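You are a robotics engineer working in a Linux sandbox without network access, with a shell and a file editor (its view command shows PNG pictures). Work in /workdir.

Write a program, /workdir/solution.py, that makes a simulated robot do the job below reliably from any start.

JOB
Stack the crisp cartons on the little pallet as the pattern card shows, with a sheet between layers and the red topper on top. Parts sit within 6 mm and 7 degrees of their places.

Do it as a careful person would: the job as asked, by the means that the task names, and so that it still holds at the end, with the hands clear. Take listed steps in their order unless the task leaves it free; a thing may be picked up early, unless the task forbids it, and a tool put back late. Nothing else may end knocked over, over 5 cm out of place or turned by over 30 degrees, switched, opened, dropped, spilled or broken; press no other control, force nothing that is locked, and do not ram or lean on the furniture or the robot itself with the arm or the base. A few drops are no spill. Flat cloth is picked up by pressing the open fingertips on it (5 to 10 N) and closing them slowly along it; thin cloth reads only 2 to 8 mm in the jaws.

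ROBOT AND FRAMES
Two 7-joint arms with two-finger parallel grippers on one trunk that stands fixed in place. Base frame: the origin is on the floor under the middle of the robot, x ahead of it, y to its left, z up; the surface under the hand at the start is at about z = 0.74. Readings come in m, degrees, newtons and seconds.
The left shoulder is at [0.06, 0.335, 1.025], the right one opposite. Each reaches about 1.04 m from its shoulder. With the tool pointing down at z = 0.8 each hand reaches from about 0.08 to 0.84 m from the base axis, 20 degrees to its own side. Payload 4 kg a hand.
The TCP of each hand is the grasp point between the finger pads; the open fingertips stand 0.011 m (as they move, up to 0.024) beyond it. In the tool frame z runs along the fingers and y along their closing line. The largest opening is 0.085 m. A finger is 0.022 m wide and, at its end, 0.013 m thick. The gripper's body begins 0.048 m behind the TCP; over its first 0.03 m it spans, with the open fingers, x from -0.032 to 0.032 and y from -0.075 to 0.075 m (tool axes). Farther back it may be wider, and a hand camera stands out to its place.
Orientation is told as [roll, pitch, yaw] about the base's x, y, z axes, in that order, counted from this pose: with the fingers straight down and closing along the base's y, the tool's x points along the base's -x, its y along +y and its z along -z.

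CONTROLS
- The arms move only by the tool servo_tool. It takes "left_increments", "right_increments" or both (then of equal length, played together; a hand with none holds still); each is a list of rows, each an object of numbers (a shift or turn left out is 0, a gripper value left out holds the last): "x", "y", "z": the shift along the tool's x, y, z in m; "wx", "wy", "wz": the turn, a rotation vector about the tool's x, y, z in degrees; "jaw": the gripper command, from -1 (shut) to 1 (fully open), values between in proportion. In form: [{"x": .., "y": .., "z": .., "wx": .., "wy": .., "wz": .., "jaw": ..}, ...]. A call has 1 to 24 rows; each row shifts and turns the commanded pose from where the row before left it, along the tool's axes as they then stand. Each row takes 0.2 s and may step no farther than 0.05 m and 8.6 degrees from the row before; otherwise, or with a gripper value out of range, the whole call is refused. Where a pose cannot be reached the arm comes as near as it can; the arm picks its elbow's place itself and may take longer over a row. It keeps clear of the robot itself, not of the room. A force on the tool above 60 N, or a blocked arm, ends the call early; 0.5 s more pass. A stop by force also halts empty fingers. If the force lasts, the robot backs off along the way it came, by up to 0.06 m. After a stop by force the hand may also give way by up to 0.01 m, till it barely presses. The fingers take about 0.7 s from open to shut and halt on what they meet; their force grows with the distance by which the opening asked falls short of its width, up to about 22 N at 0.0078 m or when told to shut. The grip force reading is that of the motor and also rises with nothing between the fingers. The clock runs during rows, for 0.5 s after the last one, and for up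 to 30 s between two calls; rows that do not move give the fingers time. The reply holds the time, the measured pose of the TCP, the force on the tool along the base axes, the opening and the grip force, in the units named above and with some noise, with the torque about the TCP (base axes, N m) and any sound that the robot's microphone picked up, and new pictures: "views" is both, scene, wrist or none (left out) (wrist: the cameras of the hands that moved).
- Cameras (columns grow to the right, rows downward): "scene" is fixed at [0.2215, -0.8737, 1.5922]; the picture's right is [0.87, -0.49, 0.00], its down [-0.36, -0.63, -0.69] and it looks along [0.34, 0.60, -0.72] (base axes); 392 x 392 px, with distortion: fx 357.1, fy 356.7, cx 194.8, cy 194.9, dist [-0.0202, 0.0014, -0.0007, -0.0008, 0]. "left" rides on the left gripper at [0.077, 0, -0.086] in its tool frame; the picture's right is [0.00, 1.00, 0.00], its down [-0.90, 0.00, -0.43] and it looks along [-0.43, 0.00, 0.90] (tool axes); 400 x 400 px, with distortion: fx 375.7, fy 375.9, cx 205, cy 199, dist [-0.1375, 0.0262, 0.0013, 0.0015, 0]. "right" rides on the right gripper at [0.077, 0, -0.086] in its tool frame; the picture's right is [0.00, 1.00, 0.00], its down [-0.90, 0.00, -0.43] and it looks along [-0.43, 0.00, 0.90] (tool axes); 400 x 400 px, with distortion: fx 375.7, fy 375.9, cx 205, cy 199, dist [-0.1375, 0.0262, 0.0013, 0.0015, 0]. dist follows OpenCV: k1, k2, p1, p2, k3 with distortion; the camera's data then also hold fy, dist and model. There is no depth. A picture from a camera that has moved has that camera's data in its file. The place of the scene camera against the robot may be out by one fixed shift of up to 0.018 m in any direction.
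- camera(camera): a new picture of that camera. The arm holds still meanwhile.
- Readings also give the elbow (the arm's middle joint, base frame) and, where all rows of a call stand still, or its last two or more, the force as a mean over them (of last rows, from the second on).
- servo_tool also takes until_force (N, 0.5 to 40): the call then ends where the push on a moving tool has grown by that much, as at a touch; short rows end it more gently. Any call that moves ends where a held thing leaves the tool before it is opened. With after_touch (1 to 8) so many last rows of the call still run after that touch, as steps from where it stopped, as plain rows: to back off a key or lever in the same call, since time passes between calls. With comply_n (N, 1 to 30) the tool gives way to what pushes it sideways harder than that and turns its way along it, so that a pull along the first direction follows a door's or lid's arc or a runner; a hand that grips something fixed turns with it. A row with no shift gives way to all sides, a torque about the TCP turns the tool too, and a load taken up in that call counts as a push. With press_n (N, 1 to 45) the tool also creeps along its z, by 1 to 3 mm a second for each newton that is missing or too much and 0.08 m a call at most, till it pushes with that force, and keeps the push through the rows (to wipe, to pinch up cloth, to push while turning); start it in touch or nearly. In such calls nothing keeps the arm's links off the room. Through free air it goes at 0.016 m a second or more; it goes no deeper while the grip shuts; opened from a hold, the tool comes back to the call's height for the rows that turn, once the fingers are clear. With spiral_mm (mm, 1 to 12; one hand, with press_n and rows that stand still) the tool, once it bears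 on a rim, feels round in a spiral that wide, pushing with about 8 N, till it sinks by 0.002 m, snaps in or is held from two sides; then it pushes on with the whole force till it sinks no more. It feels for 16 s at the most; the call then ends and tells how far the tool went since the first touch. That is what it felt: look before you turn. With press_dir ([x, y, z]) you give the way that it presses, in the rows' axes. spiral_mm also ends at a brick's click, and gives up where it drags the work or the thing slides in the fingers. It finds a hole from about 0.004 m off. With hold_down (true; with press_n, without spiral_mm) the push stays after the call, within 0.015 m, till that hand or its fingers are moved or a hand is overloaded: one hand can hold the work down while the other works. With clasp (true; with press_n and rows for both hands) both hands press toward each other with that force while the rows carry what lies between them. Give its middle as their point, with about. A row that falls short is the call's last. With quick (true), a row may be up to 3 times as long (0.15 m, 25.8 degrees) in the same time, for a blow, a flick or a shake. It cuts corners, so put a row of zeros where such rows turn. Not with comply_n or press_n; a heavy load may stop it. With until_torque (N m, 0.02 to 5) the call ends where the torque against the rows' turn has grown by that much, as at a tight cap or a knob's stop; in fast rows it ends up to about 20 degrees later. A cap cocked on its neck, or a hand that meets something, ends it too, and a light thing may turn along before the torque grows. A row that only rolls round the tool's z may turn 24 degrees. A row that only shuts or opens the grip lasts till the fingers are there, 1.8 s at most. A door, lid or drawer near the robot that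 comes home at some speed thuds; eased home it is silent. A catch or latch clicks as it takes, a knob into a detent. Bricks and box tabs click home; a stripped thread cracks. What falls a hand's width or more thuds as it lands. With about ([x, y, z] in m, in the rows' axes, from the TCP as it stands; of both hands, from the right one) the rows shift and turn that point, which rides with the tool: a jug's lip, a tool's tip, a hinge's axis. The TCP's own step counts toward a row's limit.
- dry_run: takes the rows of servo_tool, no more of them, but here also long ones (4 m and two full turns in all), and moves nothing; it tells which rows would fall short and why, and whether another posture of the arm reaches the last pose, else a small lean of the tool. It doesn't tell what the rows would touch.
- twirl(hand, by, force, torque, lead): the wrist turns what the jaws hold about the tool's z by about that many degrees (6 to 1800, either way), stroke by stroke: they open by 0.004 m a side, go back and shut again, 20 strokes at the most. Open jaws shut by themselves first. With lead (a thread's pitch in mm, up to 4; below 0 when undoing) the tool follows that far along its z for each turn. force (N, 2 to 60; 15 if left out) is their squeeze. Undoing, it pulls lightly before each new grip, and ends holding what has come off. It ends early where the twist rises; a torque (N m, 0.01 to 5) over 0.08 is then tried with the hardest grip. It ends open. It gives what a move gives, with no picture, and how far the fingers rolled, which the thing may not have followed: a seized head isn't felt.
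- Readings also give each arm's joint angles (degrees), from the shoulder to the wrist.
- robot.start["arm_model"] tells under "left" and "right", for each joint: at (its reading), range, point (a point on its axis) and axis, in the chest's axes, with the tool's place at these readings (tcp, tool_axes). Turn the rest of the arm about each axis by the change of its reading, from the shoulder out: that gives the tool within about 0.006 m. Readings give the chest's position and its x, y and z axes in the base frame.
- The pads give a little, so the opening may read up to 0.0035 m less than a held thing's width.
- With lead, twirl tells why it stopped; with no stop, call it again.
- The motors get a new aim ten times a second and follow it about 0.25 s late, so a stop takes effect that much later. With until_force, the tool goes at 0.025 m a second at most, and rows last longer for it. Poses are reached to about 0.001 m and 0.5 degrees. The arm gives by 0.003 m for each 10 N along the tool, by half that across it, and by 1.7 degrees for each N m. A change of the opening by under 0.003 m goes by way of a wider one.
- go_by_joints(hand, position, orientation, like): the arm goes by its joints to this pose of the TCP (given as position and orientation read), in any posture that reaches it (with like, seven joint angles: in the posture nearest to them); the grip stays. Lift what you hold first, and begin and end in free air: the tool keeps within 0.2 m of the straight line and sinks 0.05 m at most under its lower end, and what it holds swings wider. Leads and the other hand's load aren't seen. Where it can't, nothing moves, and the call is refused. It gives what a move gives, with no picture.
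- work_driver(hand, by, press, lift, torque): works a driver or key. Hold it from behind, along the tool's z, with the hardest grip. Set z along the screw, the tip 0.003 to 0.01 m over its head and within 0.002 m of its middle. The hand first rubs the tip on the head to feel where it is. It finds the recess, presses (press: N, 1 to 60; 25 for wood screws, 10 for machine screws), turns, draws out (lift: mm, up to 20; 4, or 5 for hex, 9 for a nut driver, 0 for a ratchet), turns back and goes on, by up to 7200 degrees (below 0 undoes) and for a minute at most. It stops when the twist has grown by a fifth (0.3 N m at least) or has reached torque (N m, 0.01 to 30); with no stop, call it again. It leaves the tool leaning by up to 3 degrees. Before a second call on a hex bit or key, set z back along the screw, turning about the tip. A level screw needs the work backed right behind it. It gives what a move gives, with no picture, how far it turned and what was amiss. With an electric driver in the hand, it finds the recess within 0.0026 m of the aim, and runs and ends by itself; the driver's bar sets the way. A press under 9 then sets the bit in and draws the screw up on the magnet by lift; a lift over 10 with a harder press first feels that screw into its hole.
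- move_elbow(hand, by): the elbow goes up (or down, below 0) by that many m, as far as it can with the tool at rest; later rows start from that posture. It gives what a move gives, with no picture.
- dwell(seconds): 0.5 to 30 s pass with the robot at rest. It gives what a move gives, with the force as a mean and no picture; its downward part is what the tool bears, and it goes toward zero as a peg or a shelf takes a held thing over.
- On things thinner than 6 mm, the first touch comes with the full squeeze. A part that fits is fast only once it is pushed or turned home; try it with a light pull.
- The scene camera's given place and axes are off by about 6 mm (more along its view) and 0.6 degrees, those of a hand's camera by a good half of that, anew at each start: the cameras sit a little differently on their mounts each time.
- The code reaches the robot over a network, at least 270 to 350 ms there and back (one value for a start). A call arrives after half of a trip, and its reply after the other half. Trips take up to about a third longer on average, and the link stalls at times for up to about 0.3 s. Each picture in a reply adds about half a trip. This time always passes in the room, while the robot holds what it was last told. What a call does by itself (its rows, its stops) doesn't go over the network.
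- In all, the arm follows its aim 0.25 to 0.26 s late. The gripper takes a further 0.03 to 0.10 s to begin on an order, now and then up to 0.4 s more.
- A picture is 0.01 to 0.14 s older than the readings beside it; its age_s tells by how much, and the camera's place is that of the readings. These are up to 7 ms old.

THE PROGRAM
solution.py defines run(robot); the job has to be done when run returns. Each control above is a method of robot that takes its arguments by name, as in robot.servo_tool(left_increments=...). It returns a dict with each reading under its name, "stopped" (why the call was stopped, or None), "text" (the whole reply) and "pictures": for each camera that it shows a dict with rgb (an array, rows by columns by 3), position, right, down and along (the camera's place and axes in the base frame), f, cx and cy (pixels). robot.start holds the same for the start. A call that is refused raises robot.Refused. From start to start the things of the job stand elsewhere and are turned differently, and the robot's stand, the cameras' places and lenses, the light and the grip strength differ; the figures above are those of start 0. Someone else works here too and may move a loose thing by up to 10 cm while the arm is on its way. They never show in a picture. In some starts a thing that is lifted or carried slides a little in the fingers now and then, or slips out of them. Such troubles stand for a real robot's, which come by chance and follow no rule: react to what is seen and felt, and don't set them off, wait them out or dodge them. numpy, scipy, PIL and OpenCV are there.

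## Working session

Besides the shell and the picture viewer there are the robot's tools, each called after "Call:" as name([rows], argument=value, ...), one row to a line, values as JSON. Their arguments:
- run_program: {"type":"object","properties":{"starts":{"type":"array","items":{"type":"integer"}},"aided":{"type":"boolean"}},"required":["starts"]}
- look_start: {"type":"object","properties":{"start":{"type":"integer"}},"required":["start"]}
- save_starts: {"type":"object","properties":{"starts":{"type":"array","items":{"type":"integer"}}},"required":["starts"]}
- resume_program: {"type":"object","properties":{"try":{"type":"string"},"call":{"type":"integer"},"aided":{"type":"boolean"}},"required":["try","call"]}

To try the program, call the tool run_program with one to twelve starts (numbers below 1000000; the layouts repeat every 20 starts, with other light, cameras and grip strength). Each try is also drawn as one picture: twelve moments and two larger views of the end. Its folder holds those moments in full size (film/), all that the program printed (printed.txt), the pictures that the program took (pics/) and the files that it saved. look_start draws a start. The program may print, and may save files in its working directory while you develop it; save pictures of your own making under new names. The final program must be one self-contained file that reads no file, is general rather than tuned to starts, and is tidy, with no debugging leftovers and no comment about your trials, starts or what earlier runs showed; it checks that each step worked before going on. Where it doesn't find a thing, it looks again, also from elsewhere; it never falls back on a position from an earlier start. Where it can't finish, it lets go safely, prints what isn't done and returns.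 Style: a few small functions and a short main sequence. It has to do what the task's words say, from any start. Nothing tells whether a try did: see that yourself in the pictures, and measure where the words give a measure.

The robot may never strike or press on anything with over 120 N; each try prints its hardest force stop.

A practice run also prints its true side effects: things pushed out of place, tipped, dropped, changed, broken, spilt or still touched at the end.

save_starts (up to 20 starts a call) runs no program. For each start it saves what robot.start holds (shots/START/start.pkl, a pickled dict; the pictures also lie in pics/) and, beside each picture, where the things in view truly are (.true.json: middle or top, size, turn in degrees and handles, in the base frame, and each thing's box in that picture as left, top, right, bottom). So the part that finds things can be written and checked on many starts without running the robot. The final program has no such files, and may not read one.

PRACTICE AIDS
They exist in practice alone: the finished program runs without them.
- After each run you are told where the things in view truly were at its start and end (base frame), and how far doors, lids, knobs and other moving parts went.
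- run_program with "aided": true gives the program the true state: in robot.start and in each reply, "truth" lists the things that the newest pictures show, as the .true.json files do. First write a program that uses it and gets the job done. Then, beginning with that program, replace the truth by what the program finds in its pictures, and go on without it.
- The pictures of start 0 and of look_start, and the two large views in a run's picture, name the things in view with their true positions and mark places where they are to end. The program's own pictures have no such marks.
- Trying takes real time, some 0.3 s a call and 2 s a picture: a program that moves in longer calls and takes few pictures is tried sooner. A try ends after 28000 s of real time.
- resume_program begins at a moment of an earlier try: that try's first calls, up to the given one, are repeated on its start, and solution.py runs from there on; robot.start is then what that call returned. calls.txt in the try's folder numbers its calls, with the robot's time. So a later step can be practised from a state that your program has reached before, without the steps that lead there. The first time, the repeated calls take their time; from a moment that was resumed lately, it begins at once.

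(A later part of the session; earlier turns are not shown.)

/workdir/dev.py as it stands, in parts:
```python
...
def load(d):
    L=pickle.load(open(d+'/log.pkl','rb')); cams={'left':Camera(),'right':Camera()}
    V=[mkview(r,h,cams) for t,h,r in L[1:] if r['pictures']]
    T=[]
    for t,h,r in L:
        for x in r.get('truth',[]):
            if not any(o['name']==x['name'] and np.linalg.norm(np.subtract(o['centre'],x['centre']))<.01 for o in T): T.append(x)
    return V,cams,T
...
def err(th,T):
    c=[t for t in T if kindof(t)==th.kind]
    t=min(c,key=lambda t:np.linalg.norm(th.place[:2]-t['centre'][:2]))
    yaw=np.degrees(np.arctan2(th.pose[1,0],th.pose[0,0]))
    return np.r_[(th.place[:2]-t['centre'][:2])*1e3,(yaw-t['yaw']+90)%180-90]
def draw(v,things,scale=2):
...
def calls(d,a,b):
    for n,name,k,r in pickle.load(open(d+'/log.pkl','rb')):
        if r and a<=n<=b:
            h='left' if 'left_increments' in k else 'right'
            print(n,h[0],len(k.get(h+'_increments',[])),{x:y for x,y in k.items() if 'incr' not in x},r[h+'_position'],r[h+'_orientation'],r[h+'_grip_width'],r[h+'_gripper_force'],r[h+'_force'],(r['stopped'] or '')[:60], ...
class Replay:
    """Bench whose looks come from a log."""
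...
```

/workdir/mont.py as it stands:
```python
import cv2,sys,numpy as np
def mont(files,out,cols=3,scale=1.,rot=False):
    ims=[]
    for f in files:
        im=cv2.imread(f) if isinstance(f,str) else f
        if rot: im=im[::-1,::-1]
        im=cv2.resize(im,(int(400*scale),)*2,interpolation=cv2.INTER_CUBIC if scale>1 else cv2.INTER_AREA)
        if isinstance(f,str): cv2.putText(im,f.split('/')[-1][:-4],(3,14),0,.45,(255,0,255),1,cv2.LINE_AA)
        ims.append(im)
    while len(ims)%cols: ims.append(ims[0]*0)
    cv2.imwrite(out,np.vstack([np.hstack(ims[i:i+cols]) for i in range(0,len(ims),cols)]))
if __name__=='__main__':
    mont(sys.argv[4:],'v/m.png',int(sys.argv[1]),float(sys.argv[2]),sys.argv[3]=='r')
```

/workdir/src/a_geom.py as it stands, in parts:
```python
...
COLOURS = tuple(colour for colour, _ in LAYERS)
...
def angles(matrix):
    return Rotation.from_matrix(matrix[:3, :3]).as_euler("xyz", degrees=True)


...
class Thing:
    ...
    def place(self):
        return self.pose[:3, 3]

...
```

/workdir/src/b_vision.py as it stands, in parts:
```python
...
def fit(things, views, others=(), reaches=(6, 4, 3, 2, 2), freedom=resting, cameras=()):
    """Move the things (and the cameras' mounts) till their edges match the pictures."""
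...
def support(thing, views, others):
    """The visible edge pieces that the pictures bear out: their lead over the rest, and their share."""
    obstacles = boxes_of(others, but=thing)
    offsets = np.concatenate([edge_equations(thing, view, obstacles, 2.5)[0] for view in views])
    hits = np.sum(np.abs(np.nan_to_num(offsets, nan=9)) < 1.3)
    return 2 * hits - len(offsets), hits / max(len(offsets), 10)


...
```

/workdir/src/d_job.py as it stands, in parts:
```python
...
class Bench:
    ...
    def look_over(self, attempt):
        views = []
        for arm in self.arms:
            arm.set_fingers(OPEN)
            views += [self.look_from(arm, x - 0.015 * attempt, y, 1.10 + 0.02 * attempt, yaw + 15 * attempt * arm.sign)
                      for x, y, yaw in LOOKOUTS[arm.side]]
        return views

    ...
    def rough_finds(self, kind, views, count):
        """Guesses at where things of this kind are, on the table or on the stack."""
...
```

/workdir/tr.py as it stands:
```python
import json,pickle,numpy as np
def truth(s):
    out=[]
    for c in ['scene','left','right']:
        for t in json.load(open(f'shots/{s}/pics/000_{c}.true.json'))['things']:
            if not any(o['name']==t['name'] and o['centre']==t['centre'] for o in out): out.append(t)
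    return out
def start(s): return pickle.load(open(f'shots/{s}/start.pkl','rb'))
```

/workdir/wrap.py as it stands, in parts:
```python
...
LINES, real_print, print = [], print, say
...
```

```bash
cd /workdir; for s in 242 438; do echo "=== $s"; cut -c1-260 runs/011_start$s/full.txt; done
```

```text
=== 242
[1 3s]   joints left [18.9, 60.1, 117.9, 84.1, -59.7, 116.9, -175.3] [0.4656, 0.503, 1.0587]
[4 10s]   joints left [18.7, 59.9, 117.8, 84.0, -59.5, 117.1, -175.6] [0.4639, 0.5035, 1.0598]
[7 16s]   joints left [18.9, 59.8, 118.2, 84.2, -59.3, 116.9, -175.8] [0.4622, 0.5043, 1.0612]
[10 22s]   joints left [18.5, 60.0, 118.7, 84.0, -59.6, 117.5, -175.5] [0.4621, 0.5058, 1.0624]
[13 28s]   joints left [18.7, 59.9, 119.1, 84.4, -59.4, 117.3, -175.5] [0.46, 0.5059, 1.0637]
[16 35s]   joints left [18.6, 59.7, 119.0, 84.3, -59.2, 117.3, -175.4] [0.459, 0.5067, 1.0647]
[20 45s]   joints left [18.8, 59.6, 119.1, 84.3, -59.0, 117.4, -175.4] [0.4585, 0.5057, 1.066]
[21 47s]   joints left [18.8, 59.6, 119.1, 84.3, -59.0, 117.4, -175.4] [0.4585, 0.5057, 1.0659]
[22 48s]   joints left [19.1, 59.2, 119.4, 84.6, -59.2, 117.1, -175.5] [0.459, 0.5049, 1.0684]
[23 49s]   joints left [19.1, 59.3, 119.4, 84.6, -59.2, 117.1, -175.5] [0.459, 0.5049, 1.0682]
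[24 51s]   joints left [19.1, 59.2, 119.5, 84.5, -59.2, 117.2, -175.5] [0.4589, 0.5049, 1.0692]
[25 52s]   joints left [19.1, 59.2, 119.5, 84.5, -59.2, 117.2, -175.5] [0.4589, 0.5049, 1.0692]
[26 54s]   joints left [19.2, 59.0, 119.6, 84.3, -59.0, 117.4, -175.6] [0.4586, 0.5042, 1.0713]
[27 55s]   joints left [19.2, 59.0, 119.6, 84.3, -59.0, 117.4, -175.6] [0.4586, 0.5042, 1.0712]
[28 57s]   joints left [19.4, 58.9, 119.7, 84.6, -58.8, 117.3, -175.4] [0.4571, 0.5038, 1.0713]
[29 58s]   joints left [19.6, 59.1, 120.1, 85.1, -58.9, 116.9, -175.6] [0.4566, 0.5044, 1.0706]
[30 59s]   joints left [19.6, 59.1, 120.1, 85.1, -58.9, 116.9, -175.6] [0.4565, 0.5044, 1.0707]
[31 61s]   joints left [19.6, 59.1, 120.1, 85.1, -58.9, 116.9, -175.6] [0.4565, 0.5044, 1.0707]
[32 62s]   joints left [19.5, 59.1, 120.2, 85.2, -58.8, 116.9, -175.8] [0.4553, 0.5052, 1.0708]
[33 63s]   joints left [19.5, 59.1, 120.2, 85.2, -58.8, 116.9, -175.9] [0.4554, 0.5051, 1.0707]
[33 63s] update: missing {'orange': 3, 'green': 2} p470,-61,772/90 o465,-267,772/81 g370,-414,773/91 g597,114,772/73 b475,-419,773/99 b487,53,773/102 b372,-254,773/91 b473,122,773/98 s615,-80,825/90 s675,-40,825/89 t643,-311,740/118 [(array([-0.1,  1.8, -0.6])
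[34 95s]   joints left [19.3, 59.0, 120.1, 85.3, -58.7, 116.8, -175.6] [0.4544, 0.5071, 1.0707]
[37 102s]   joints left [19.1, 59.4, 120.7, 85.4, -59.0, 117.3, -175.6] [0.4535, 0.5072, 1.0708]
[40 108s]   joints left [18.8, 59.1, 120.6, 85.3, -58.8, 117.2, -175.4] [0.4525, 0.5092, 1.0719]
[43 115s]   joints left [19.1, 59.0, 121.0, 86.1, -59.0, 116.9, -175.5] [0.4514, 0.5094, 1.0724]
[46 121s]   joints left [19.0, 59.0, 121.0, 86.2, -58.8, 116.8, -175.6] [0.4498, 0.5108, 1.0722]
[49 128s]   joints left [18.5, 59.5, 121.6, 86.2, -59.2, 117.5, -175.0] [0.449, 0.5119, 1.072]
[53 140s]   joints left [18.5, 59.2, 121.7, 85.9, -59.1, 117.6, -175.2] [0.4493, 0.5118, 1.0747]
[54 141s]   joints left [18.5, 59.2, 121.6, 85.9, -59.1, 117.6, -175.2] [0.4493, 0.5119, 1.0745]
[55 143s]   joints left [18.5, 59.0, 121.7, 85.6, -59.0, 117.8, -175.3] [0.4486, 0.512, 1.077]
[56 144s]   joints left [18.5, 59.0, 121.7, 85.6, -59.0, 117.8, -175.3] [0.4486, 0.512, 1.0768]
[57 146s]   joints left [18.4, 58.8, 121.7, 85.2, -58.9, 117.9, -175.4] [0.4487, 0.5119, 1.0791]
[58 147s]   joints left [18.4, 58.8, 121.7, 85.3, -58.9, 117.9, -175.4] [0.4487, 0.5119, 1.079]
[59 148s]   joints left [18.7, 58.6, 122.2, 85.5, -58.8, 117.7, -175.3] [0.4478, 0.5124, 1.081]
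[60 150s]   joints left [18.7, 58.6, 122.2, 85.5, -58.8, 117.7, -175.3] [0.4478, 0.5124, 1.0809]
[61 151s]   joints left [18.6, 58.4, 122.2, 85.2, -58.6, 117.8, -175.3] [0.4469, 0.5127, 1.0829]
[62 152s]   joints left [18.6, 58.4, 122.2, 85.2, -58.6, 117.8, -175.3] [0.447, 0.5127, 1.0828]
[63 154s]   joints left [18.6, 58.4, 122.2, 85.2, -58.6, 117.8, -175.3] [0.447, 0.5127, 1.0828]
[64 155s]   joints left [18.6, 58.3, 122.2, 85.3, -58.5, 117.7, -175.1] [0.4461, 0.5133, 1.0829]
[65 156s]   joints left [18.3, 58.2, 122.1, 85.6, -58.8, 117.7, -175.3] [0.4456, 0.5149, 1.0829]
[66 158s]   joints left [18.3, 58.2, 122.1, 85.6, -58.8, 117.7, -175.3] [0.4456, 0.5149, 1.083]
[66 158s] update: missing {'orange': 2, 'green': 2, 'blue': 1} p470,-60,772/90 o465,-266,772/81 g370,-414,773/91 g598,115,772/71 b476,-419,773/99 b372,-254,773/91 b473,122,773/98 s615,-80,825/90 s676,-40,825/89 t643,-310,740/118 o688,110,773/80 [(array([-0.1, 
[67 189s]   joints left [18.6, 58.3, 122.6, 86.2, -58.7, 117.3, -175.4] [0.4442, 0.5155, 1.083]
[70 197s]   joints left [18.6, 58.3, 122.6, 86.4, -58.6, 117.2, -175.2] [0.4437, 0.516, 1.0821]
[73 203s]   joints left [18.5, 58.3, 122.6, 86.5, -58.6, 117.2, -175.4] [0.4427, 0.5169, 1.0819]
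[76 209s]   joints left [18.4, 58.4, 122.7, 86.7, -58.6, 117.1, -175.7] [0.4418, 0.5175, 1.081]
[79 215s]   joints left [18.3, 58.3, 122.6, 86.8, -58.5, 117.0, -175.4] [0.4409, 0.5188, 1.0808]
[82 222s]   joints left [18.2, 58.5, 122.7, 87.1, -58.4, 116.9, -175.7] [0.4395, 0.5191, 1.0798]
[86 233s]   joints left [17.9, 58.5, 123.3, 86.6, -58.6, 117.7, -175.5] [0.4395, 0.519, 1.0831]
[87 234s]   joints left [17.9, 58.6, 123.3, 86.6, -58.6, 117.7, -175.5] [0.4395, 0.5191, 1.083]
[88 236s]   joints left [18.2, 58.3, 123.7, 86.5, -58.6, 117.6, -175.6] [0.4393, 0.5194, 1.0861]
[89 237s]   joints left [18.2, 58.3, 123.7, 86.5, -58.6, 117.6, -175.6] [0.4394, 0.5194, 1.086]
[90 239s]   joints left [18.1, 57.9, 123.7, 86.1, -58.3, 117.7, -175.1] [0.438, 0.52, 1.0894]
[91 240s]   joints left [18.1, 57.9, 123.7, 86.1, -58.3, 117.7, -175.1] [0.4381, 0.5199, 1.0894]
[92 242s]   joints left [18.0, 57.6, 123.7, 85.8, -58.1, 117.8, -175.1] [0.4373, 0.5206, 1.0918]
[93 243s]   joints left [18.0, 57.6, 123.7, 85.8, -58.1, 117.8, -175.1] [0.4373, 0.5205, 1.0916]
[94 245s]   joints left [18.1, 57.4, 123.9, 86.0, -57.8, 117.8, -174.9] [0.4354, 0.5203, 1.093]
[95 246s]   joints left [18.0, 57.4, 124.0, 86.0, -57.8, 117.8, -175.2] [0.4347, 0.5209, 1.0932]
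[96 247s]   joints left [18.0, 57.4, 124.0, 86.0, -57.8, 117.8, -175.2] [0.4347, 0.5208, 1.0933]
[97 248s]   joints left [18.1, 57.2, 124.1, 86.2, -57.8, 117.7, -175.2] [0.4343, 0.5207, 1.0945]
[98 250s]   joints left [17.9, 57.2, 124.1, 86.2, -57.8, 117.7, -175.5] [0.4334, 0.5223, 1.0943]
[99 251s]   joints left [17.9, 57.2, 124.1, 86.2, -57.8, 117.7, -175.5] [0.4334, 0.5222, 1.0943]
[99 251s] update: missing {'orange': 2, 'green': 2, 'blue': 1} p470,-61,772/90 o465,-267,772/81 g370,-415,773/91 g598,115,772/71 b476,-419,773/99 b372,-254,773/91 b473,123,773/99 s615,-80,825/90 s675,-40,825/90 t643,-311,740/118 o688,110,773/80 [(array([-0.1, 
[100 282s]   joints left [18.1, 57.3, 124.2, 86.5, -57.8, 117.6, -175.3] [0.433, 0.5215, 1.0935]
[101 284s]   joints left [18.4, 57.4, 124.7, 87.1, -57.7, 117.2, -175.4] [0.4318, 0.5221, 1.0934]
[102 285s]   joints left [18.4, 57.4, 124.7, 87.1, -57.7, 117.2, -175.4] [0.4317, 0.5221, 1.0935]
[103 286s]   joints left [18.7, 57.6, 124.7, 87.2, -57.8, 117.2, -175.7] [0.4331, 0.5199, 1.0923]
[104 288s]   joints left [18.7, 57.6, 124.7, 87.2, -57.8, 117.2, -175.7] [0.433, 0.52, 1.0924]
[105 289s]   joints left [18.6, 57.5, 124.7, 87.4, -57.7, 117.1, -175.4] [0.4318, 0.521, 1.092]
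[108 298s]   joints left [18.5, 57.4, 124.7, 87.9, -57.8, 117.0, -175.5] [0.4307, 0.5219, 1.0912]
[110 305s] update: missing {'orange': 2, 'green': 1, 'blue': 1} p470,-61,772/90 o465,-267,772/81 g370,-414,773/91 g598,114,772/71 b476,-419,773/99 b372,-254,773/91 b473,123,773/98 s615,-80,825/90 s676,-40,825/89 t643,-311,740/118 o688,110,773/80 g639,200,773/1
[110 305s] LEVEL done pallet [array([ 0.9, -1.1,  0. ,  0.1,  0. ])] real 812
[110 305s] pick orange right cost 0.7 [ 465.1 -267.   773. ] -> [525.7 -33.5 805. ] grip 0.0 [0. 0. 0.] 0.074
[111 337s]   joints left [18.4, 57.4, 124.8, 88.0, -57.7, 117.0, -175.7] [0.4294, 0.5224, 1.0909]
[113 341s]    locate orange resting 0.98 moved [0.2 0.2 0. ] [ 0.   0.  -0.1] err [ 1.  -0.8 -0.   0.1  0. ]
[119 351s]    sits orange True (np.int64(25), np.float64(1.0)) moved [ 1.7 -1.1 -3.7] [ 0.   0.5 -0. ] err [ 0.6 -0.2 -3.3  0.1  0. ]
[119 351s]    held 0.0492 8.3
[120 353s]   joints left [17.9, 58.0, 125.3, 88.1, -58.2, 117.5, -175.1] [0.429, 0.5238, 1.0899]
[123 362s]    follow orange 0.98 moved [2.4 2.  0.3] [-0.  -0.5  0. ] err [ 1.  -2.2 -3.  -0.1  0. ]
[128 372s]    follow orange 0.98 moved [-0.5  0.2  0.3] [-0.   0.2 -0. ] err [ 1.2 -1.9 -2.8  0.2  0. ]
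[137 387s]    locate orange resting 1.00 moved [-0.4 -0.4  0. ] [0. 0. 0.] err [ 1.3 -1.   0.   0.1  0. ]
[137 387s] pick orange left cost 1.1 [688.6 110.2 773. ] -> [443.4  -6.3 805. ] grip 0.0 [  0.   0. 180.] 0.074
[139 394s]   joints left [17.9, 58.0, 125.2, 88.1, -58.2, 117.5, -175.1] [0.4291, 0.5238, 1.09]
[140 396s]   joints left [17.9, 58.0, 125.2, 88.1, -58.2, 117.5, -175.1] [0.4292, 0.5238, 1.09]
[140 396s]    locate orange resting 0.00 moved [0. 0. 0.] [0. 0. 0.] err [ 0.6 -0.8  0.  -0.4  0. ]
[140 396s] Looking again: the orange part isn't where it was
[141 397s]   joints left [17.8, 58.1, 125.3, 88.3, -58.2, 117.4, -175.4] [0.4284, 0.5241, 1.0892]
[144 405s]   joints left [17.7, 58.2, 125.4, 88.6, -58.1, 117.4, -175.6] [0.4273, 0.5247, 1.0883]
[147 411s]   joints left [17.7, 58.1, 125.4, 88.7, -58.0, 117.3, -175.5] [0.4266, 0.5251, 1.088]
[150 417s]   joints left [17.8, 58.3, 125.7, 89.0, -58.2, 117.0, -175.7] [0.4262, 0.5265, 1.088]
[153 423s]   joints left [17.8, 58.4, 125.8, 89.3, -58.1, 116.9, -175.9] [0.4253, 0.5272, 1.087]
[156 430s]   joints left [17.4, 58.8, 126.4, 89.4, -58.5, 117.5, -175.3] [0.4243, 0.5273, 1.087]
[160 440s]   joints left [17.7, 58.9, 126.5, 89.6, -58.3, 117.5, -175.3] [0.4241, 0.5255, 1.0868]
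[161 442s]   joints left [17.7, 58.9, 126.5, 89.6, -58.3, 117.5, -175.3] [0.4242, 0.5256, 1.0868]
[162 443s]   joints left [17.8, 58.9, 126.5, 89.4, -58.5, 117.6, -175.6] [0.4257, 0.5248, 1.0873]
[163 445s]   joints left [17.8, 58.9, 126.5, 89.4, -58.5, 117.6, -175.6] [0.4256, 0.5249, 1.0872]
[164 446s]   joints left [17.8, 58.8, 126.5, 89.3, -58.4, 117.7, -175.7] [0.4255, 0.5248, 1.0881]
[165 448s]   joints left [17.8, 58.8, 126.5, 89.3, -58.4, 117.7, -175.7] [0.4255, 0.5248, 1.088]
[166 449s]   joints left [17.8, 58.8, 126.5, 89.3, -58.4, 117.7, -175.7] [0.4255, 0.5248, 1.088]
[167 450s]   joints left [17.8, 58.8, 126.5, 89.3, -58.4, 117.7, -175.7] [0.4255, 0.5247, 1.0881]
[168 452s]   joints left [18.1, 58.6, 126.9, 90.2, -58.5, 117.3, -175.2] [0.4241, 0.5244, 1.0881]
[169 453s]   joints left [18.0, 58.8, 127.0, 90.4, -58.5, 117.2, -175.4] [0.423, 0.5251, 1.0869]
[170 455s]   joints left [18.1, 58.8, 127.0, 90.4, -58.5, 117.2, -175.4] [0.4231, 0.525, 1.087]
[171 456s]   joints left [18.2, 58.7, 127.1, 90.6, -58.4, 117.2, -175.4] [0.4224, 0.524, 1.0872]
[172 458s]   joints left [18.2, 58.8, 127.1, 90.6, -58.4, 117.2, -175.4] [0.4224, 0.524, 1.0872]
[172 458s] update: missing {'orange': 2, 'green': 2} o525,-32,805/-90 g370,-414,773/91 g598,114,772/71 b476,-419,773/99 b372,-254,773/91 b474,123,773/99 s616,-80,825/90 s676,-40,825/89 t643,-310,740/118 o688,110,773/80 b485,63,773/101 
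[173 486s]   joints left [18.1, 58.7, 127.2, 90.7, -58.2, 117.2, -175.5] [0.4208, 0.5251, 1.087]
[176 494s]   joints left [18.0, 58.9, 127.2, 91.0, -58.2, 117.1, -175.8] [0.42, 0.526, 1.0859]
[179 500s]   joints left [17.7, 59.5, 128.1, 91.5, -58.7, 117.5, -175.3] [0.4191, 0.5267, 1.0851]
[182 506s]   joints left [17.5, 59.4, 127.9, 91.3, -58.6, 117.4, -175.2] [0.4188, 0.5281, 1.0852]
[185 512s]   joints left [17.4, 59.6, 128.0, 91.6, -58.6, 117.4, -175.5] [0.4177, 0.5285, 1.0842]
[188 519s]   joints left [17.3, 59.6, 128.1, 91.7, -58.5, 117.3, -175.7] [0.4165, 0.5293, 1.0845]
[192 531s]   joints left [17.6, 59.5, 128.3, 91.6, -58.3, 117.5, -175.8] [0.4165, 0.5275, 1.0855]
[193 533s]   joints left [17.6, 59.5, 128.3, 91.6, -58.3, 117.5, -175.8] [0.4164, 0.5276, 1.0854]
[194 534s]   joints left [18.1, 59.4, 128.6, 91.9, -58.4, 117.2, -175.4] [0.4169, 0.5262, 1.0871]
[195 536s]   joints left [18.1, 59.4, 128.6, 91.9, -58.4, 117.2, -175.4] [0.4169, 0.5263, 1.087]
[196 537s]   joints left [18.1, 59.1, 128.8, 91.8, -58.1, 117.3, -175.3] [0.4154, 0.5262, 1.0888]
[197 538s]   joints left [18.1, 59.2, 128.8, 91.8, -58.1, 117.3, -175.3] [0.4154, 0.5262, 1.0887]
[198 540s]   joints left [18.3, 59.0, 128.9, 91.7, -57.9, 117.4, -175.4] [0.4151, 0.5249, 1.0903]
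[199 542s]   joints left [18.3, 59.0, 128.9, 91.7, -57.9, 117.4, -175.4] [0.4151, 0.525, 1.0902]
[200 543s]   joints left [18.3, 58.9, 128.9, 91.5, -57.9, 117.5, -175.5] [0.4149, 0.5252, 1.0914]
[201 544s]   joints left [18.0, 58.9, 128.8, 91.5, -57.9, 117.4, -175.4] [0.4145, 0.5266, 1.0911]
[202 545s]   joints left [18.1, 58.9, 128.8, 91.5, -57.9, 117.4, -175.4] [0.4145, 0.5264, 1.0911]
[203 547s]   joints left [18.1, 58.8, 128.9, 91.3, -57.9, 117.5, -175.4] [0.4149, 0.5265, 1.0922]
[204 548s]   joints left [18.2, 58.7, 129.2, 92.2, -58.1, 117.1, -175.3] [0.413, 0.5276, 1.0915]
[205 549s]   joints left [18.2, 58.7, 129.2, 92.2, -58.1, 117.1, -175.3] [0.413, 0.5275, 1.0915]
[205 549s] Not done: development cap: {'orange': 2, 'green': 2, 'blue': 1}
[206 581s]   joints left [18.1, 58.8, 129.3, 92.4, -58.0, 117.0, -175.6] [0.4122, 0.5281, 1.0907]
=== 438
[26 67s] update: missing {'orange': 2, 'green': 3, 'blue': 2, 'sheet': 1} o485,-346,772/86 o662,27,773/92 g403,-539,772/84 b486,-476,773/89 b396,-326,773/110 p470,-160,772/90 s616,-180,825/89 t620,-407,740/92 [(array([0.8, 2. , 5.2]), array([ 0.4, -0.4, -0.5])
[52 165s] update: missing {'orange': 3, 'green': 3, 'blue': 2, 'sheet': 1} o485,-346,772/85 g403,-539,772/84 b486,-476,773/89 b396,-326,773/110 p470,-160,772/90 s616,-180,825/90 t620,-407,740/92 [(array([0.8, 2. , 5.2]), array([ 0.4, -0.4, -0.5])), (array([-4.
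[78 264s] update: missing {'orange': 3, 'green': 3, 'blue': 2, 'sheet': 1} o485,-346,772/85 g403,-539,772/84 b486,-476,773/89 b396,-326,773/110 p470,-160,772/90 s615,-180,825/90 t620,-407,740/92 [(array([0.8, 2. , 5.2]), array([ 0.4, -0.4, -0.5])), (array([-4.
[87 324s] update: missing {'orange': 3, 'green': 3, 'blue': 2, 'sheet': 1} o485,-346,772/85 g403,-539,772/84 b486,-477,773/89 b396,-326,773/110 p470,-160,772/90 s615,-180,825/90 t620,-407,740/92 [(array([0.7, 1.1, 5. ]), array([ 0.2, -0.3, -0.5])), (array([-4.
[87 324s] LEVEL done pallet [array([ 0.8, -0.2,  0. ,  0.1,  0. ])] real 950
[87 324s] pick orange right cost 0.7 [ 485.6 -346.5  773. ] -> [ 525.5 -132.7  805. ] grip 0.014 [0. 0. 0.] 0.066
[89 357s]    locate orange resting 1.00 moved [0.4 0.1 0. ] [ 0.  0. -0.] err [ 0.5 -0.1 -0.  -0.1  0. ]
[97 369s]    sits orange True (np.int64(19), np.float64(1.0)) moved [ 0.8 -0.7 -0.7] [ 0.  0. -0.] err [ 0.6  0.6 -0.9  0.   0. ]
[97 369s]    held 0.0489 10.5
[100 378s]    follow orange 0.99 moved [ 0.4  1.8 -0.4] [-0.   0.1  0. ] err [ 0.9 -0.4 -1.5 -0.   0. ]
[103 386s]    follow orange 0.99 moved [0.3 0.2 0.1] [-0.  -0.5  0. ] err [ 1.7 -0.8 -1.1 -0.   1. ]
[111 399s]    locate orange resting 1.00 moved [-1.1 -0.5  0. ] [ 0.   0.  -0.1] err [ 1.1 -0.6  0.   0.   0. ]
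[111 399s] Not done: a orange part wasn't found
```

```bash
cd /workdir && for s in 205 264 394 351 329; do echo "=== $s"; grep -B2 "Looking again" runs/011_start$s/full.txt | cut -c1-170; done; echo === 286;  grep -A6 "pick topper" runs/011_start286/full.txt | cut -c1-170 | head -16;  grep "LEVEL done blue" runs/011_start286/full.txt
```

```text
=== 205
[86 269s]    locate orange resting 1.00 moved [0.5 0.2 0. ] [ 0.   0.  -0.1] err [-1.1 -0.1 -0.   0.2  0. ]
[94 282s]    sits orange False (np.int64(23), np.float64(0.96)) moved [ 2.9  0.7 -7.4] [-0.   0.2  0. ] err [-0.4  1.3 -6.  -0.2  0. ]
[96 285s] Looking again: the orange part wasn't gripped as meant
--
[247 641s]    follow green 0.96 moved [-1.   0.1  0.5] [-0.   0.8 -0. ] err [0.6 2.1 5.3 0.  2. ]
[255 653s]    locate green resting 0.66 moved [0.7 4.2 0. ] [ 0.   0.  -0.3] err [-1.  -2.3  0.  -0.3  0. ]
[255 653s] Looking again: the green part isn't where it was set down
=== 264
[88 255s]    locate orange resting 1.00 moved [ 0.  -0.5  0. ] [ 0.  0. -0.] err [ 0.2  1.2  0.  -0.1  0. ]
[95 265s]    sits orange False (np.int64(-26), np.float64(0.0)) moved [0. 0. 0.] [-0.  0.  0.] err [  2.2 -60.4  -0.6  -0.9   0. ]
[97 269s] Looking again: the orange part wasn't gripped as meant
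--
[273 679s]    follow green 0.99 moved [ 0.4 -0.1 -0.3] [-0.   0.1  0. ] err [-2.9 -0.3 -4.4 -0.1  1. ]
[280 689s]    locate green resting 0.69 moved [-1.5 -1.3  0. ] [ 0.  0. -0.] err [-1.1  0.5  0.  -0.1  0. ]
[280 689s] Looking again: the green part isn't where it was set down
--
[427 1040s]    follow blue 0.99 moved [ 0.4  0.2 -0.2] [-0. -0.  0.] err [-2.5  0.3 -4.9 -0.1  0. ]
[435 1053s]    locate blue resting 0.68 moved [-1.5  0.6  0. ] [0. 0. 0.] err [-0.9 -0.8  0.  -0.1  0. ]
[435 1053s] Looking again: the blue part isn't where it was set down
--
[509 1217s] pick blue right cost 3.4 [ 394.2 -211.   943. ] -> [ 396.4 -214.9  943. ] grip -0.014 [  0.   0. 180.] 0.074
[511 1220s]    locate blue resting 0.64 moved [ 0.4 -0.6  0. ] [ 0.   0.  -1.3] err [-1.4  0.5  0.   0.5  0. ]
[511 1220s] Looking again: the blue part isn't where it was
=== 394
[168 447s] pick green right cost 0.1 [533.1 -47.9 773. ] -> [ 473.9 -237.2  874. ] grip 0.0 [  0.   0. 180.] 0.074
[170 455s]    locate green resting 0.29 moved [ 20.4 -15.7   0. ] [0.  0.  1.6] err [-68.7 -19.7   0.    3.3   0. ]
[170 455s] Looking again: the green part isn't where it was
--
[232 613s]    follow green 0.97 moved [-0.3  0.1 -0. ] [-0.   0.2  0. ] err [-2.6 -0.1 -4.6 -0.2  0. ]
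[238 623s]    locate green resting 0.68 moved [-0.8 -1.   0. ] [ 0.   0.  -0.1] err [-1.7  0.7  0.  -0.3  0. ]
[238 623s] Looking again: the green part isn't where it was set down
--
[406 1026s]    follow blue 0.98 moved [0.1 0.5 0. ] [ 0.   0.3 -0. ] err [-3.5  1.2  6.7  0.1  1. ]
[414 1039s]    locate blue resting 0.68 moved [2.2 1.5 0. ] [ 0.   0.  -1.4] err [-1.2 -1.2  0.  -1.6  0. ]
[414 1039s] Looking again: the blue part isn't where it was set down
=== 351
[107 299s]    locate orange resting 1.00 moved [1.4 0.5 0. ] [0.  0.  0.1] err [ 0.4  0.  -0.   0.4  0. ]
[112 307s]    sits orange False (np.int64(31), np.float64(0.9428571428571428)) moved [-0.1 -0.2 -8.9] [-0.  -0.6  0. ] err [-0.1 -0.6 -6.  -0.4  0. ]
[114 310s] Looking again: the orange part wasn't gripped as meant
--
[247 599s]    follow green 0.99 moved [ 0.7 -0.1  0.4] [-0.  -0.4 -0. ] err [ 0.6 -1.3 -5.4  0.   1. ]
[256 613s]    locate green resting 0.69 moved [ 1.2 -0.6  0. ] [ 0.   0.  -0.8] err [ 0.4  0.2  0.  -0.7  0. ]
[256 613s] Looking again: the green part isn't where it was set down
--
[319 756s]    held 0.0478 13.9
[321 762s]    follow green 0.99 moved [-0.4  0.1  0. ] [-0.   0.4  0. ] err [-0.2 -0.2 -4.3  0.5  0. ]
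[330 786s] Looking again: the green part landed on something
--
[381 914s] pick green right cost 2.6 [ 401.5 -541.4  773. ] -> [ 498.3 -103.8  874. ] grip 0.014 [0. 0. 0.] 0.061
[385 927s]    locate green resting 0.33 moved [13.8 20.7  0. ] [0.  0.  3.8] err [ -1.2 -64.3   0.    4.1   0. ]
[385 927s] Looking again: the green part isn't where it was
=== 329
[325 812s]    locate green resting 1.00 moved [-0.1 -0.1  0. ] [ 0.  0. -0.] err [ 0.8 -0.9  0.   0.4  0. ]
[330 821s]    sits green False (np.int64(-2), np.float64(0.4583333333333333)) moved [-0.9  0.1  0.3] [-0.  -0.3 -0. ] err [ 0.2 -0.8  1.   0.4  0. ]
[332 824s] Looking again: the green part wasn't gripped as meant
=== 286
[381 912s] pick topper right cost 0.0 [ 578.3 -516.1  740. ] -> [ 419.4 -209.3  957.5] grip 0.0 [0. 0. 0.] 0.05
[383 918s]    locate topper resting 0.99 moved [0.  0.2 0. ] [ 0.   0.  -0.1] err [-1.  -0.1  0.5 -0.3  0. ]
[388 926s]    sits topper True (np.int64(11), np.float64(1.0)) moved [2.8 1.1 0.6] [ 0.  -1.6 -0. ] err [-1.1  1.4 -0.1 -0.6  0. ]
[388 926s]    held 0.0139 21.0
[390 933s]    locate topper gripped 1.00 moved [ 0.2  0.1 -0.4] [-0.  -0.3 -0. ] err [-1.2  1.7  0.3  0.1  2. ]
[393 938s]    locate topper gripped 1.00 moved [-0.7 -0.1  0.2] [-0.   0.4  0. ] err [-1.5  1.4  0.3  0.1  2. ]
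[399 956s] Looking again: the topper part doesn't go down into its place
--
[425 1025s] pick topper right cost 0.0 [ 577.9 -516.1  740. ] -> [ 419.4 -209.3  957.5] grip 0.0 [0. 0. 0.] 0.05
[428 1035s]    locate topper resting 0.97 moved [0.1 0.4 0. ] [ 0.   0.  -0.1] err [-0.5  0.   0.5 -0.4  0. ]
[436 1046s]    sits topper True (np.int64(11), np.float64(1.0)) moved [3.  1.  0.6] [ 0. -2.  0.] err [-1.   1.6  0.2 -0.5  0. ]
[436 1046s]    held 0.0139 21.0
[438 1053s]    locate topper gripped 1.00 moved [ 0.1 -0.1 -0.3] [ 0.  -0.2 -0. ] err [-1.   1.7  0.6  0.   2. ]
[444 1061s]    locate topper gripped 1.00 moved [ 0.2  0.2 -0. ] [ 0. -0. -0.] err [-1.1  1.7  0.4  0.   2. ]
[453 1082s] Looking again: the topper part doesn't go down into its place
--
[381 912s] LEVEL done blue [array([-0.5, -0. ,  0. , -0.3,  0. ]), array([-0.6,  0.2,  0. , -0.1,  0. ]), array([-0.9,  0. ,  0. ,  0.1,  0. ]), array([-0.6, -0.2,  0. ,  0.2,  0. ])] real 1490
```

```bash
cd /workdir && python3 -c "
from tr import *
import numpy as np
for s in range(20):
    r=start(s); print(s,r['left_position'],r['left_orientation'],r['left_joint angles'],'|',r['right_orientation'],r['right_joint angles'])
print([ (j['range']) for j in r['arm_model']['left']['joints']] if 'joints' in r['arm_model']['left'] else r['arm_model']['left'])
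from dev import *
calls('runs/011_start242',1,2)
L=pickle.load(open('runs/011_start242/log.pkl','rb')); print(L[0][3]['text'][-700:])
for d in ('205','221','438'):
  for n,name,k,r in pickle.load(open('runs/011_start%s/log.pkl'%d,'rb')):
    if r and n in (3,30,100,400): print(d,n,r['left_position'],r['left_joint angles'],r['right_position'],r['right_joint angles'])
"; sed -n 1p runs/011_start438/full.txt | cut -c200-
```

```text
0 [0.5162, 0.1696, 1.0074] [-0.1, -0.2, 0.1] [-1.1, 29.3, -33.3, 79.9, 16.1, 75.4, 147.2] | [0.0, 0.0, 0.0] [-8.5, 17.7, -44.8, 83.8, 12.5, 83.6, 143.6]
1 [0.4775, 0.2594, 0.9973] [0.0, 0.0, 0.0] [-22.3, 24.8, -46.1, 92.6, 18.6, 70.7, 152.6] | [0.0, 0.0, 0.0] [0.7, 20.4, -37.4, 85.7, 12.5, 78.1, 141.2]
2 [0.4585, 0.2917, 1.0516] [0.0, 0.0, 0.0] [-40.6, 27.0, -70.0, 89.1, 25.5, 81.9, 148.9] | [0.0, 0.0, 0.0] [5.9, 34.4, -33.8, 72.5, 18.7, 78.5, 141.4]
3 [0.5021, 0.2077, 1.0349] [0.0, 0.0, 0.1] [-6.6, 24.9, -33.9, 81.2, 13.9, 78.0, 152.3] | [0.0, 0.0, 0.0] [-34.6, 34.8, -79.1, 81.8, 34.1, 90.6, 138.2]
4 [0.4239, 0.1783, 1.0833] [0.0, 0.0, 0.0] [-1.3, 13.7, -30.8, 85.9, 7.0, 82.3, 150.3] | [0.0, 0.0, 0.0] [-32.7, 34.2, -75.3, 83.2, 33.0, 87.4, 138.7]
5 [0.507, 0.196, 1.0201] [0.0, 0.0, 0.0] [-13.4, 30.8, -49.9, 81.2, 23.6, 78.7, 143.0] | [0.0, 0.0, 0.0] [-7.5, 32.8, -45.1, 80.9, 23.3, 75.9, 141.4]
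6 [0.441, 0.1298, 1.0667] [0.0, 0.0, 0.0] [6.7, 19.3, -29.8, 82.0, 9.6, 81.2, 143.3] | [0.0, 0.0, 0.0] [-41.3, 39.7, -84.4, 92.8, 39.7, 84.2, 133.8]
7 [0.4488, 0.1002, 1.0689] [0.0, 0.0, 0.0] [16.6, 20.9, -20.8, 77.9, 7.3, 82.5, 143.0] | [0.0, -0.1, 0.0] [-35.4, 31.6, -75.2, 82.1, 30.4, 89.0, 142.2]
8 [0.4953, 0.2238, 1.0034] [0.0, 0.0, 0.1] [-12.4, 26.1, -39.4, 87.3, 17.0, 72.7, 150.8] | [0.0, -0.1, 0.0] [-16.4, 29.2, -51.9, 80.1, 22.8, 81.5, 144.8]
9 [0.4983, 0.2167, 1.034] [0.0, 0.0, 0.1] [-25.5, 38.6, -74.2, 81.8, 36.9, 86.7, 133.0] | [0.0, 0.0, 0.0] [3.2, 21.0, -36.6, 81.4, 12.5, 81.6, 140.3]
10 [0.5155, 0.1717, 1.0153] [0.0, 0.0, 0.0] [-4.7, 30.4, -39.7, 78.8, 19.3, 77.7, 144.8] | [0.0, 0.0, 0.0] [-31.1, 33.1, -69.2, 87.4, 31.1, 81.0, 140.1]
11 [0.5122, 0.1815, 0.9892] [0.0, 0.0, 0.0] [-6.6, 30.9, -40.2, 83.4, 20.3, 73.1, 144.5] | [0.0, -0.1, 0.0] [-29.6, 29.6, -67.0, 80.7, 27.1, 87.0, 144.1]
12 [0.4984, 0.2163, 1.0621] [0.0, 0.0, 0.0] [-7.1, 23.2, -33.1, 78.3, 12.5, 82.2, 154.4] | [0.0, -0.1, 0.0] [-26.6, 31.7, -65.0, 83.6, 28.7, 82.7, 141.4]
13 [0.4875, 0.2402, 1.0088] [0.0, 0.0, 0.0] [-16.5, 24.8, -41.9, 88.7, 17.1, 73.0, 152.3] | [0.0, 0.0, 0.0] [-10.2, 31.3, -47.4, 79.8, 23.0, 78.8, 142.6]
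14 [0.4301, 0.1624, 1.0962] [0.0, 0.0, 0.1] [-10.9, 19.0, -49.9, 81.3, 14.4, 86.3, 141.6] | [0.0, -0.1, 0.0] [-35.5, 33.0, -76.4, 83.5, 32.0, 88.1, 140.4]
15 [0.5178, 0.166, 1.0185] [0.0, -0.1, 0.0] [-5.9, 31.7, -43.7, 77.6, 21.7, 79.1, 142.5] | [0.1, -0.1, 0.0] [-19.1, 19.6, -58.2, 85.9, 16.7, 83.6, 140.6]
16 [0.5009, 0.2104, 1.0206] [0.0, 0.0, 0.0] [-16.2, 29.7, -50.7, 83.1, 23.1, 78.0, 144.4] | [0.1, -0.1, 0.0] [0.0, 20.4, -38.3, 85.0, 12.7, 78.9, 141.0]
17 [0.519, 0.1609, 1.0307] [0.0, 0.0, 0.0] [-2.9, 30.8, -39.7, 75.2, 19.3, 80.8, 144.1] | [0.0, -0.1, 0.0] [-23.6, 31.4, -63.9, 79.0, 28.0, 86.4, 141.5]
18 [0.4249, 0.1757, 1.0909] [0.0, 0.0, 0.0] [-0.3, 13.8, -30.0, 84.4, 6.9, 83.7, 150.2] | [0.0, 0.0, 0.0] [-0.7, 19.0, -38.0, 82.8, 11.7, 82.1, 142.6]
19 [0.5223, 0.1504, 1.0322] [0.0, 0.0, 0.1] [-2.3, 32.1, -41.6, 73.5, 20.9, 82.0, 142.2] | [0.0, 0.0, 0.0] [-46.7, 37.5, -88.1, 91.6, 37.5, 87.5, 137.3]
{'at': [-2.29, 32.13, -41.63, 73.46, 20.91, 81.95, 142.23], 'range': [[-175.0, 175.0], [-126.0, 126.0], [-175.0, 175.0], [2.0, 145.0], [-175.0, 175.0], [-117.0, 117.0], [-175.0, 175.0]], 'point': [[0.06, 0.33, -0.1284], [0.0598, 0.3354, 0.0], [0.1713, 0.3462, 0.1782], [0.2798, 0.3458, 0.3586], [0.4396, 0.2145, 0.3316], [0.5224, 0.1502, 0.3168], [0.5223, 0.1501, 0.1493]], 'axis': [[0.0, 0.0, -1.0], [-0.0399, 0.9992, 0.0], [0.5315, 0.0212, 0.8468], [0.5323, 0.7693, -0.3534], [0.783, -0.6061, -0.14], [0.6121, 0.7908, 0.0001], [0.0, 0.0001, -1.0]], 'slides': [False, False, False, False, False, False, False], 'tcp': [0.5223, 0.1501, 0.0073], 'tool_axes': [[-1.0, -0.0005, 0.0], [-0.0005, 1.0, 0.0001], [0.0, 0.0001, -1.0]]}
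1 l 20 {} [0.4656, 0.503, 1.0587] [-0.3, -0.1, 75.4] 0.0853 0.0 [0.3, 0.3, -0.4]  
2 r 13 {} [0.5496, -0.1498, 1.1004] [-0.3, -0.1, -90.1] 0.0852 0.1 [0.3, 0.1, 0.7]  
gles: [18.9, 60.1, 117.9, 84.1, -59.7, 116.9, -175.3]
left_elbow: [0.4143, 0.2237, 1.23]
left hand out of reach, approached as far as the arm can: row 11 (row 11: joint 6, 7 at its end (1 is at the shoulder); short by 0.004 m and 3.0 degrees)
right_position: [0.4508, -0.0907, 1.0473]
right_orientation: [0.0, 0.0, 0.0]
right_force: [0.2, -0.3, 0.3]
right_ft_torque: [0.01, -0.01, -0.01]
right_grip_width: 0.0852
right_gripper_force: 0.1
right_joint angles: [14.6, 23.0, -25.4, 79.7, 9.8, 79.4, 139.9]
right_elbow: [0.2188, -0.2955, 1.411]
left joints allow a turn about the tool's z of: [360.0, 0.0]
chest position: [0.0, -0.0, 1.0249]
chest axes: [[1.0, 0.0, 0.0], [0.0, 1.0, 0.0], [0.0, 0.0, 1.0]]
205 3 [0.421, 0.5997, 1.0801] [-62.3, 23.8, -40.0, 75.7, 15.0, 85.8, 53.7] [0.5496, -0.1508, 1.1001] [4.5, 32.8, -32.3, 56.2, 16.7, 94.9, 59.1]
205 30 [0.3702, 0.0491, 0.9621] [2.1, 33.0, -62.5, 97.3, 31.6, 69.2, 17.1] [0.4215, -0.6015, 1.0805] [-48.7, 20.6, -17.7, 75.9, 6.3, 84.6, 61.6]
205 100 [0.4192, 0.6002, 1.079] [-67.3, 26.2, -49.5, 75.8, 19.7, 86.9, 49.8] [0.5484, -0.1499, 1.0989] [12.4, 30.4, -15.1, 57.0, 7.4, 93.4, 64.9]
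205 400 [0.4225, 0.6013, 1.0837] [-69.1, 27.6, -53.9, 74.7, 22.1, 88.1, 47.9] [0.3403, -0.1038, 1.0906] [16.5, 8.1, -25.7, 90.4, 3.3, 82.3, -42.4]
221 3 [0.4201, 0.6002, 1.0798] [-41.8, 19.3, -7.0, 76.8, 2.3, 83.9, 65.0] [0.55, -0.1501, 1.0998] [5.0, 32.9, -31.6, 55.9, 16.5, 95.2, 59.2]
221 30 [0.37, 0.0503, 0.9622] [17.5, 23.5, -34.2, 97.8, 14.5, 63.3, 33.8] [0.4191, -0.5996, 1.0811] [-48.8, 20.0, -17.5, 76.5, 5.9, 84.4, 61.6]
221 100 [0.4225, 0.5985, 1.0796] [-38.3, 19.3, -2.3, 76.8, 0.8, 83.9, 66.1] [0.3148, -0.172, 0.8977] [8.3, 13.9, -27.8, 124.4, 9.6, 43.8, 47.6]
221 400 [0.4173, 0.5995, 1.0827] [-37.4, 18.7, -0.3, 77.0, 0.1, 84.3, 67.0] [0.3649, 0.0311, 0.7961] [24.2, 48.3, -41.6, 98.8, 40.8, 49.2, 6.3]
438 3 [0.4212, 0.6, 1.0802] [-32.7, 19.1, 6.3, 76.9, -2.2, 84.2, 69.3] [0.5502, -0.1503, 1.1006] [5.8, 32.5, -29.7, 55.9, 15.3, 94.9, 60.0]
438 30 [0.419, 0.6004, 1.0809] [-36.3, 18.8, 1.6, 77.2, -0.9, 83.9, 68.0] [0.5346, -0.4188, 1.1204] [-26.5, 26.2, -28.2, 61.9, 11.9, 94.6, 77.0]
438 100 [0.4194, 0.6, 1.0796] [-50.9, 20.3, -20.5, 76.7, 6.8, 84.0, 60.9] [0.5268, -0.1452, 0.9177] [-1.7, 39.0, -40.1, 85.1, 26.5, 65.8, 46.9]
07,740/92 [(array([0.8, 2. , 5.2]), array([ 0.4, -0.4, -0.5])), (array([-4.9,  3.5, -5.1]), array([ 0.5,  0.6, -0.3]))]
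```

```bash
cd /workdir && python3 -c "
from dev import *
R=Replay('runs/011_start438')
mont([list(r['pictures'].values())[0]['rgb'][...,::-1].copy() for r in R.L[:12]],'v/m.png',6,0.6)
"
```

```text
(no output)
```

View /workdir/v/m.png

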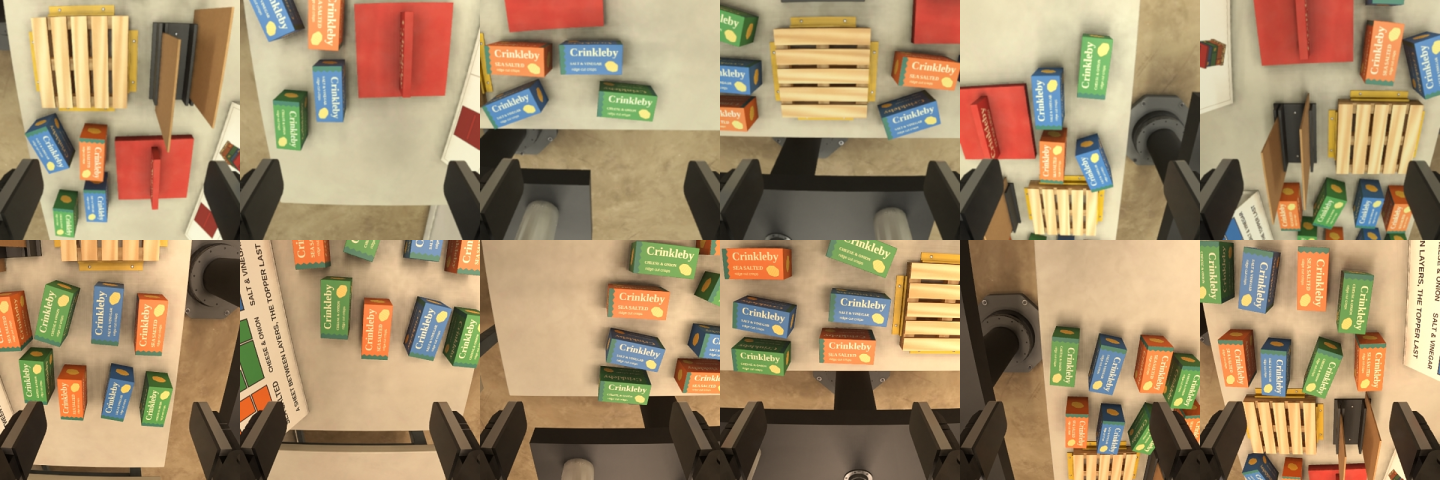

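```bash
cd /workdir && python3 -c "
from dev import *
np.set_printoptions(precision=3,suppress=True)
L=pickle.load(open('runs/011_start242/log.pkl','rb')); print(L[0][2]['left_increments'][:3], np.sum([r['wz'] for r in L[0][2]['left_increments']]))
import json; print(open('runs/011_start242/pics/000_left.json').read()[:400])
"; cat > t12.py <<'EOF'
from dev import *
np.set_printoptions(precision=1,suppress=True,linewidth=200)
R=Replay(sys.argv[1]); b=R.bench
views=b.look_over(0); cameras=[a.camera for a in b.arms]
for kind, count in (("pallet", 1), *((colour, 3) for colour in COLOURS)):
    b.loose += b.rough_finds(kind, views, count)
print([(t.kind,t.place[:2]*1e3,err(t,R.T)) for t in b.loose])
ims=[draw(v,b.loose,1) for v in views[6:]]
fit(b.loose, views, reaches=(7, 6, 4, 3, 2, 2), cameras=cameras)
print([(t.kind,err(t,R.T),round(support(t,views,b.loose)[1],2)) for t in b.loose])
print([(c.mount[:3,3]*1e3,angles(c.mount),c.grey) for c in cameras])
ims+=[draw(v,b.loose,1) for v in views[6:]]
mont(ims,'v/m.png',6,0.7)
EOF
python3 t12.py runs/011_start438
```

```text
[{'x': 0.0, 'y': 0.0, 'z': -0.002552631578947473, 'wx': 0.0, 'wy': 0.0, 'wz': 0.0}, {'x': 0.0009061198613476429, 'y': 0.01130477104214006, 'z': -0.002552631578947251, 'wx': 0.0, 'wy': 0.0, 'wz': -7.894736842105263}, {'x': -0.00035789493159288366, 'y': 0.011356212666529919, 'z': -0.002552631578947473, 'wx': 0.0, 'wy': 0.0, 'wz': -7.894736842105263}] -150.00000000000003
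{"position": [0.4096, 0.3939, 1.1155], "right": [-0.0011, 1.0, -0.0002], "down": [0.9024, 0.0012, 0.4309], "along": [0.4309, 0.0003, -0.9024], "f": 375.7, "cx": 205.0, "cy": 199.0, "fy": 375.9, "dist": [-0.1375, 0.0262, 0.0013, 0.0015, 0], "model": "radial", "age_s": 0.101}
[('pallet', array([ 201., -589.]), array([-269., -429.,    0.])), ('orange', array([ 489., -349.]), array([ 4., -3., -1.])), ('orange', array([549., 188.]), array([-7., -8.,  3.])), ('orange', array([660.,  29.]), array([-7., -3., -2.])), ('green', array([ 405., -541.]), array([ 2., -2.,  0.])), ('blue', array([ 486., -478.]), array([ 0., -1.,  0.])), ('blue', array([ 396., -328.]), array([ 0., -2.,  0.]))]
[('pallet', array([-267. , -423.4,    0.4]), np.float64(0.14)), ('orange', array([ 0.5, -0.4,  0. ]), np.float64(0.94)), ('orange', array([-6.7, -4.6,  0.7]), np.float64(0.65)), ('orange', array([-4.9, -4.4,  0.4]), np.float64(0.71)), ('green', array([ 0.7, -0.7, -0.3]), np.float64(0.98)), ('blue', array([ 0.7,  0.1, -0.1]), np.float64(0.97)), ('blue', array([ 0.2, -0.2,  0.2]), np.float64(0.96))]
[(array([0.8, 2. , 5.2]), array([ 0.4, -0.4, -0.5]), array([203.4, 193.5, 160. ], dtype=float32)), (array([-4.9,  3.5, -5.1]), array([ 0.5,  0.6, -0.3]), array([135.4, 147.4, 162.9], dtype=float32))]
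```

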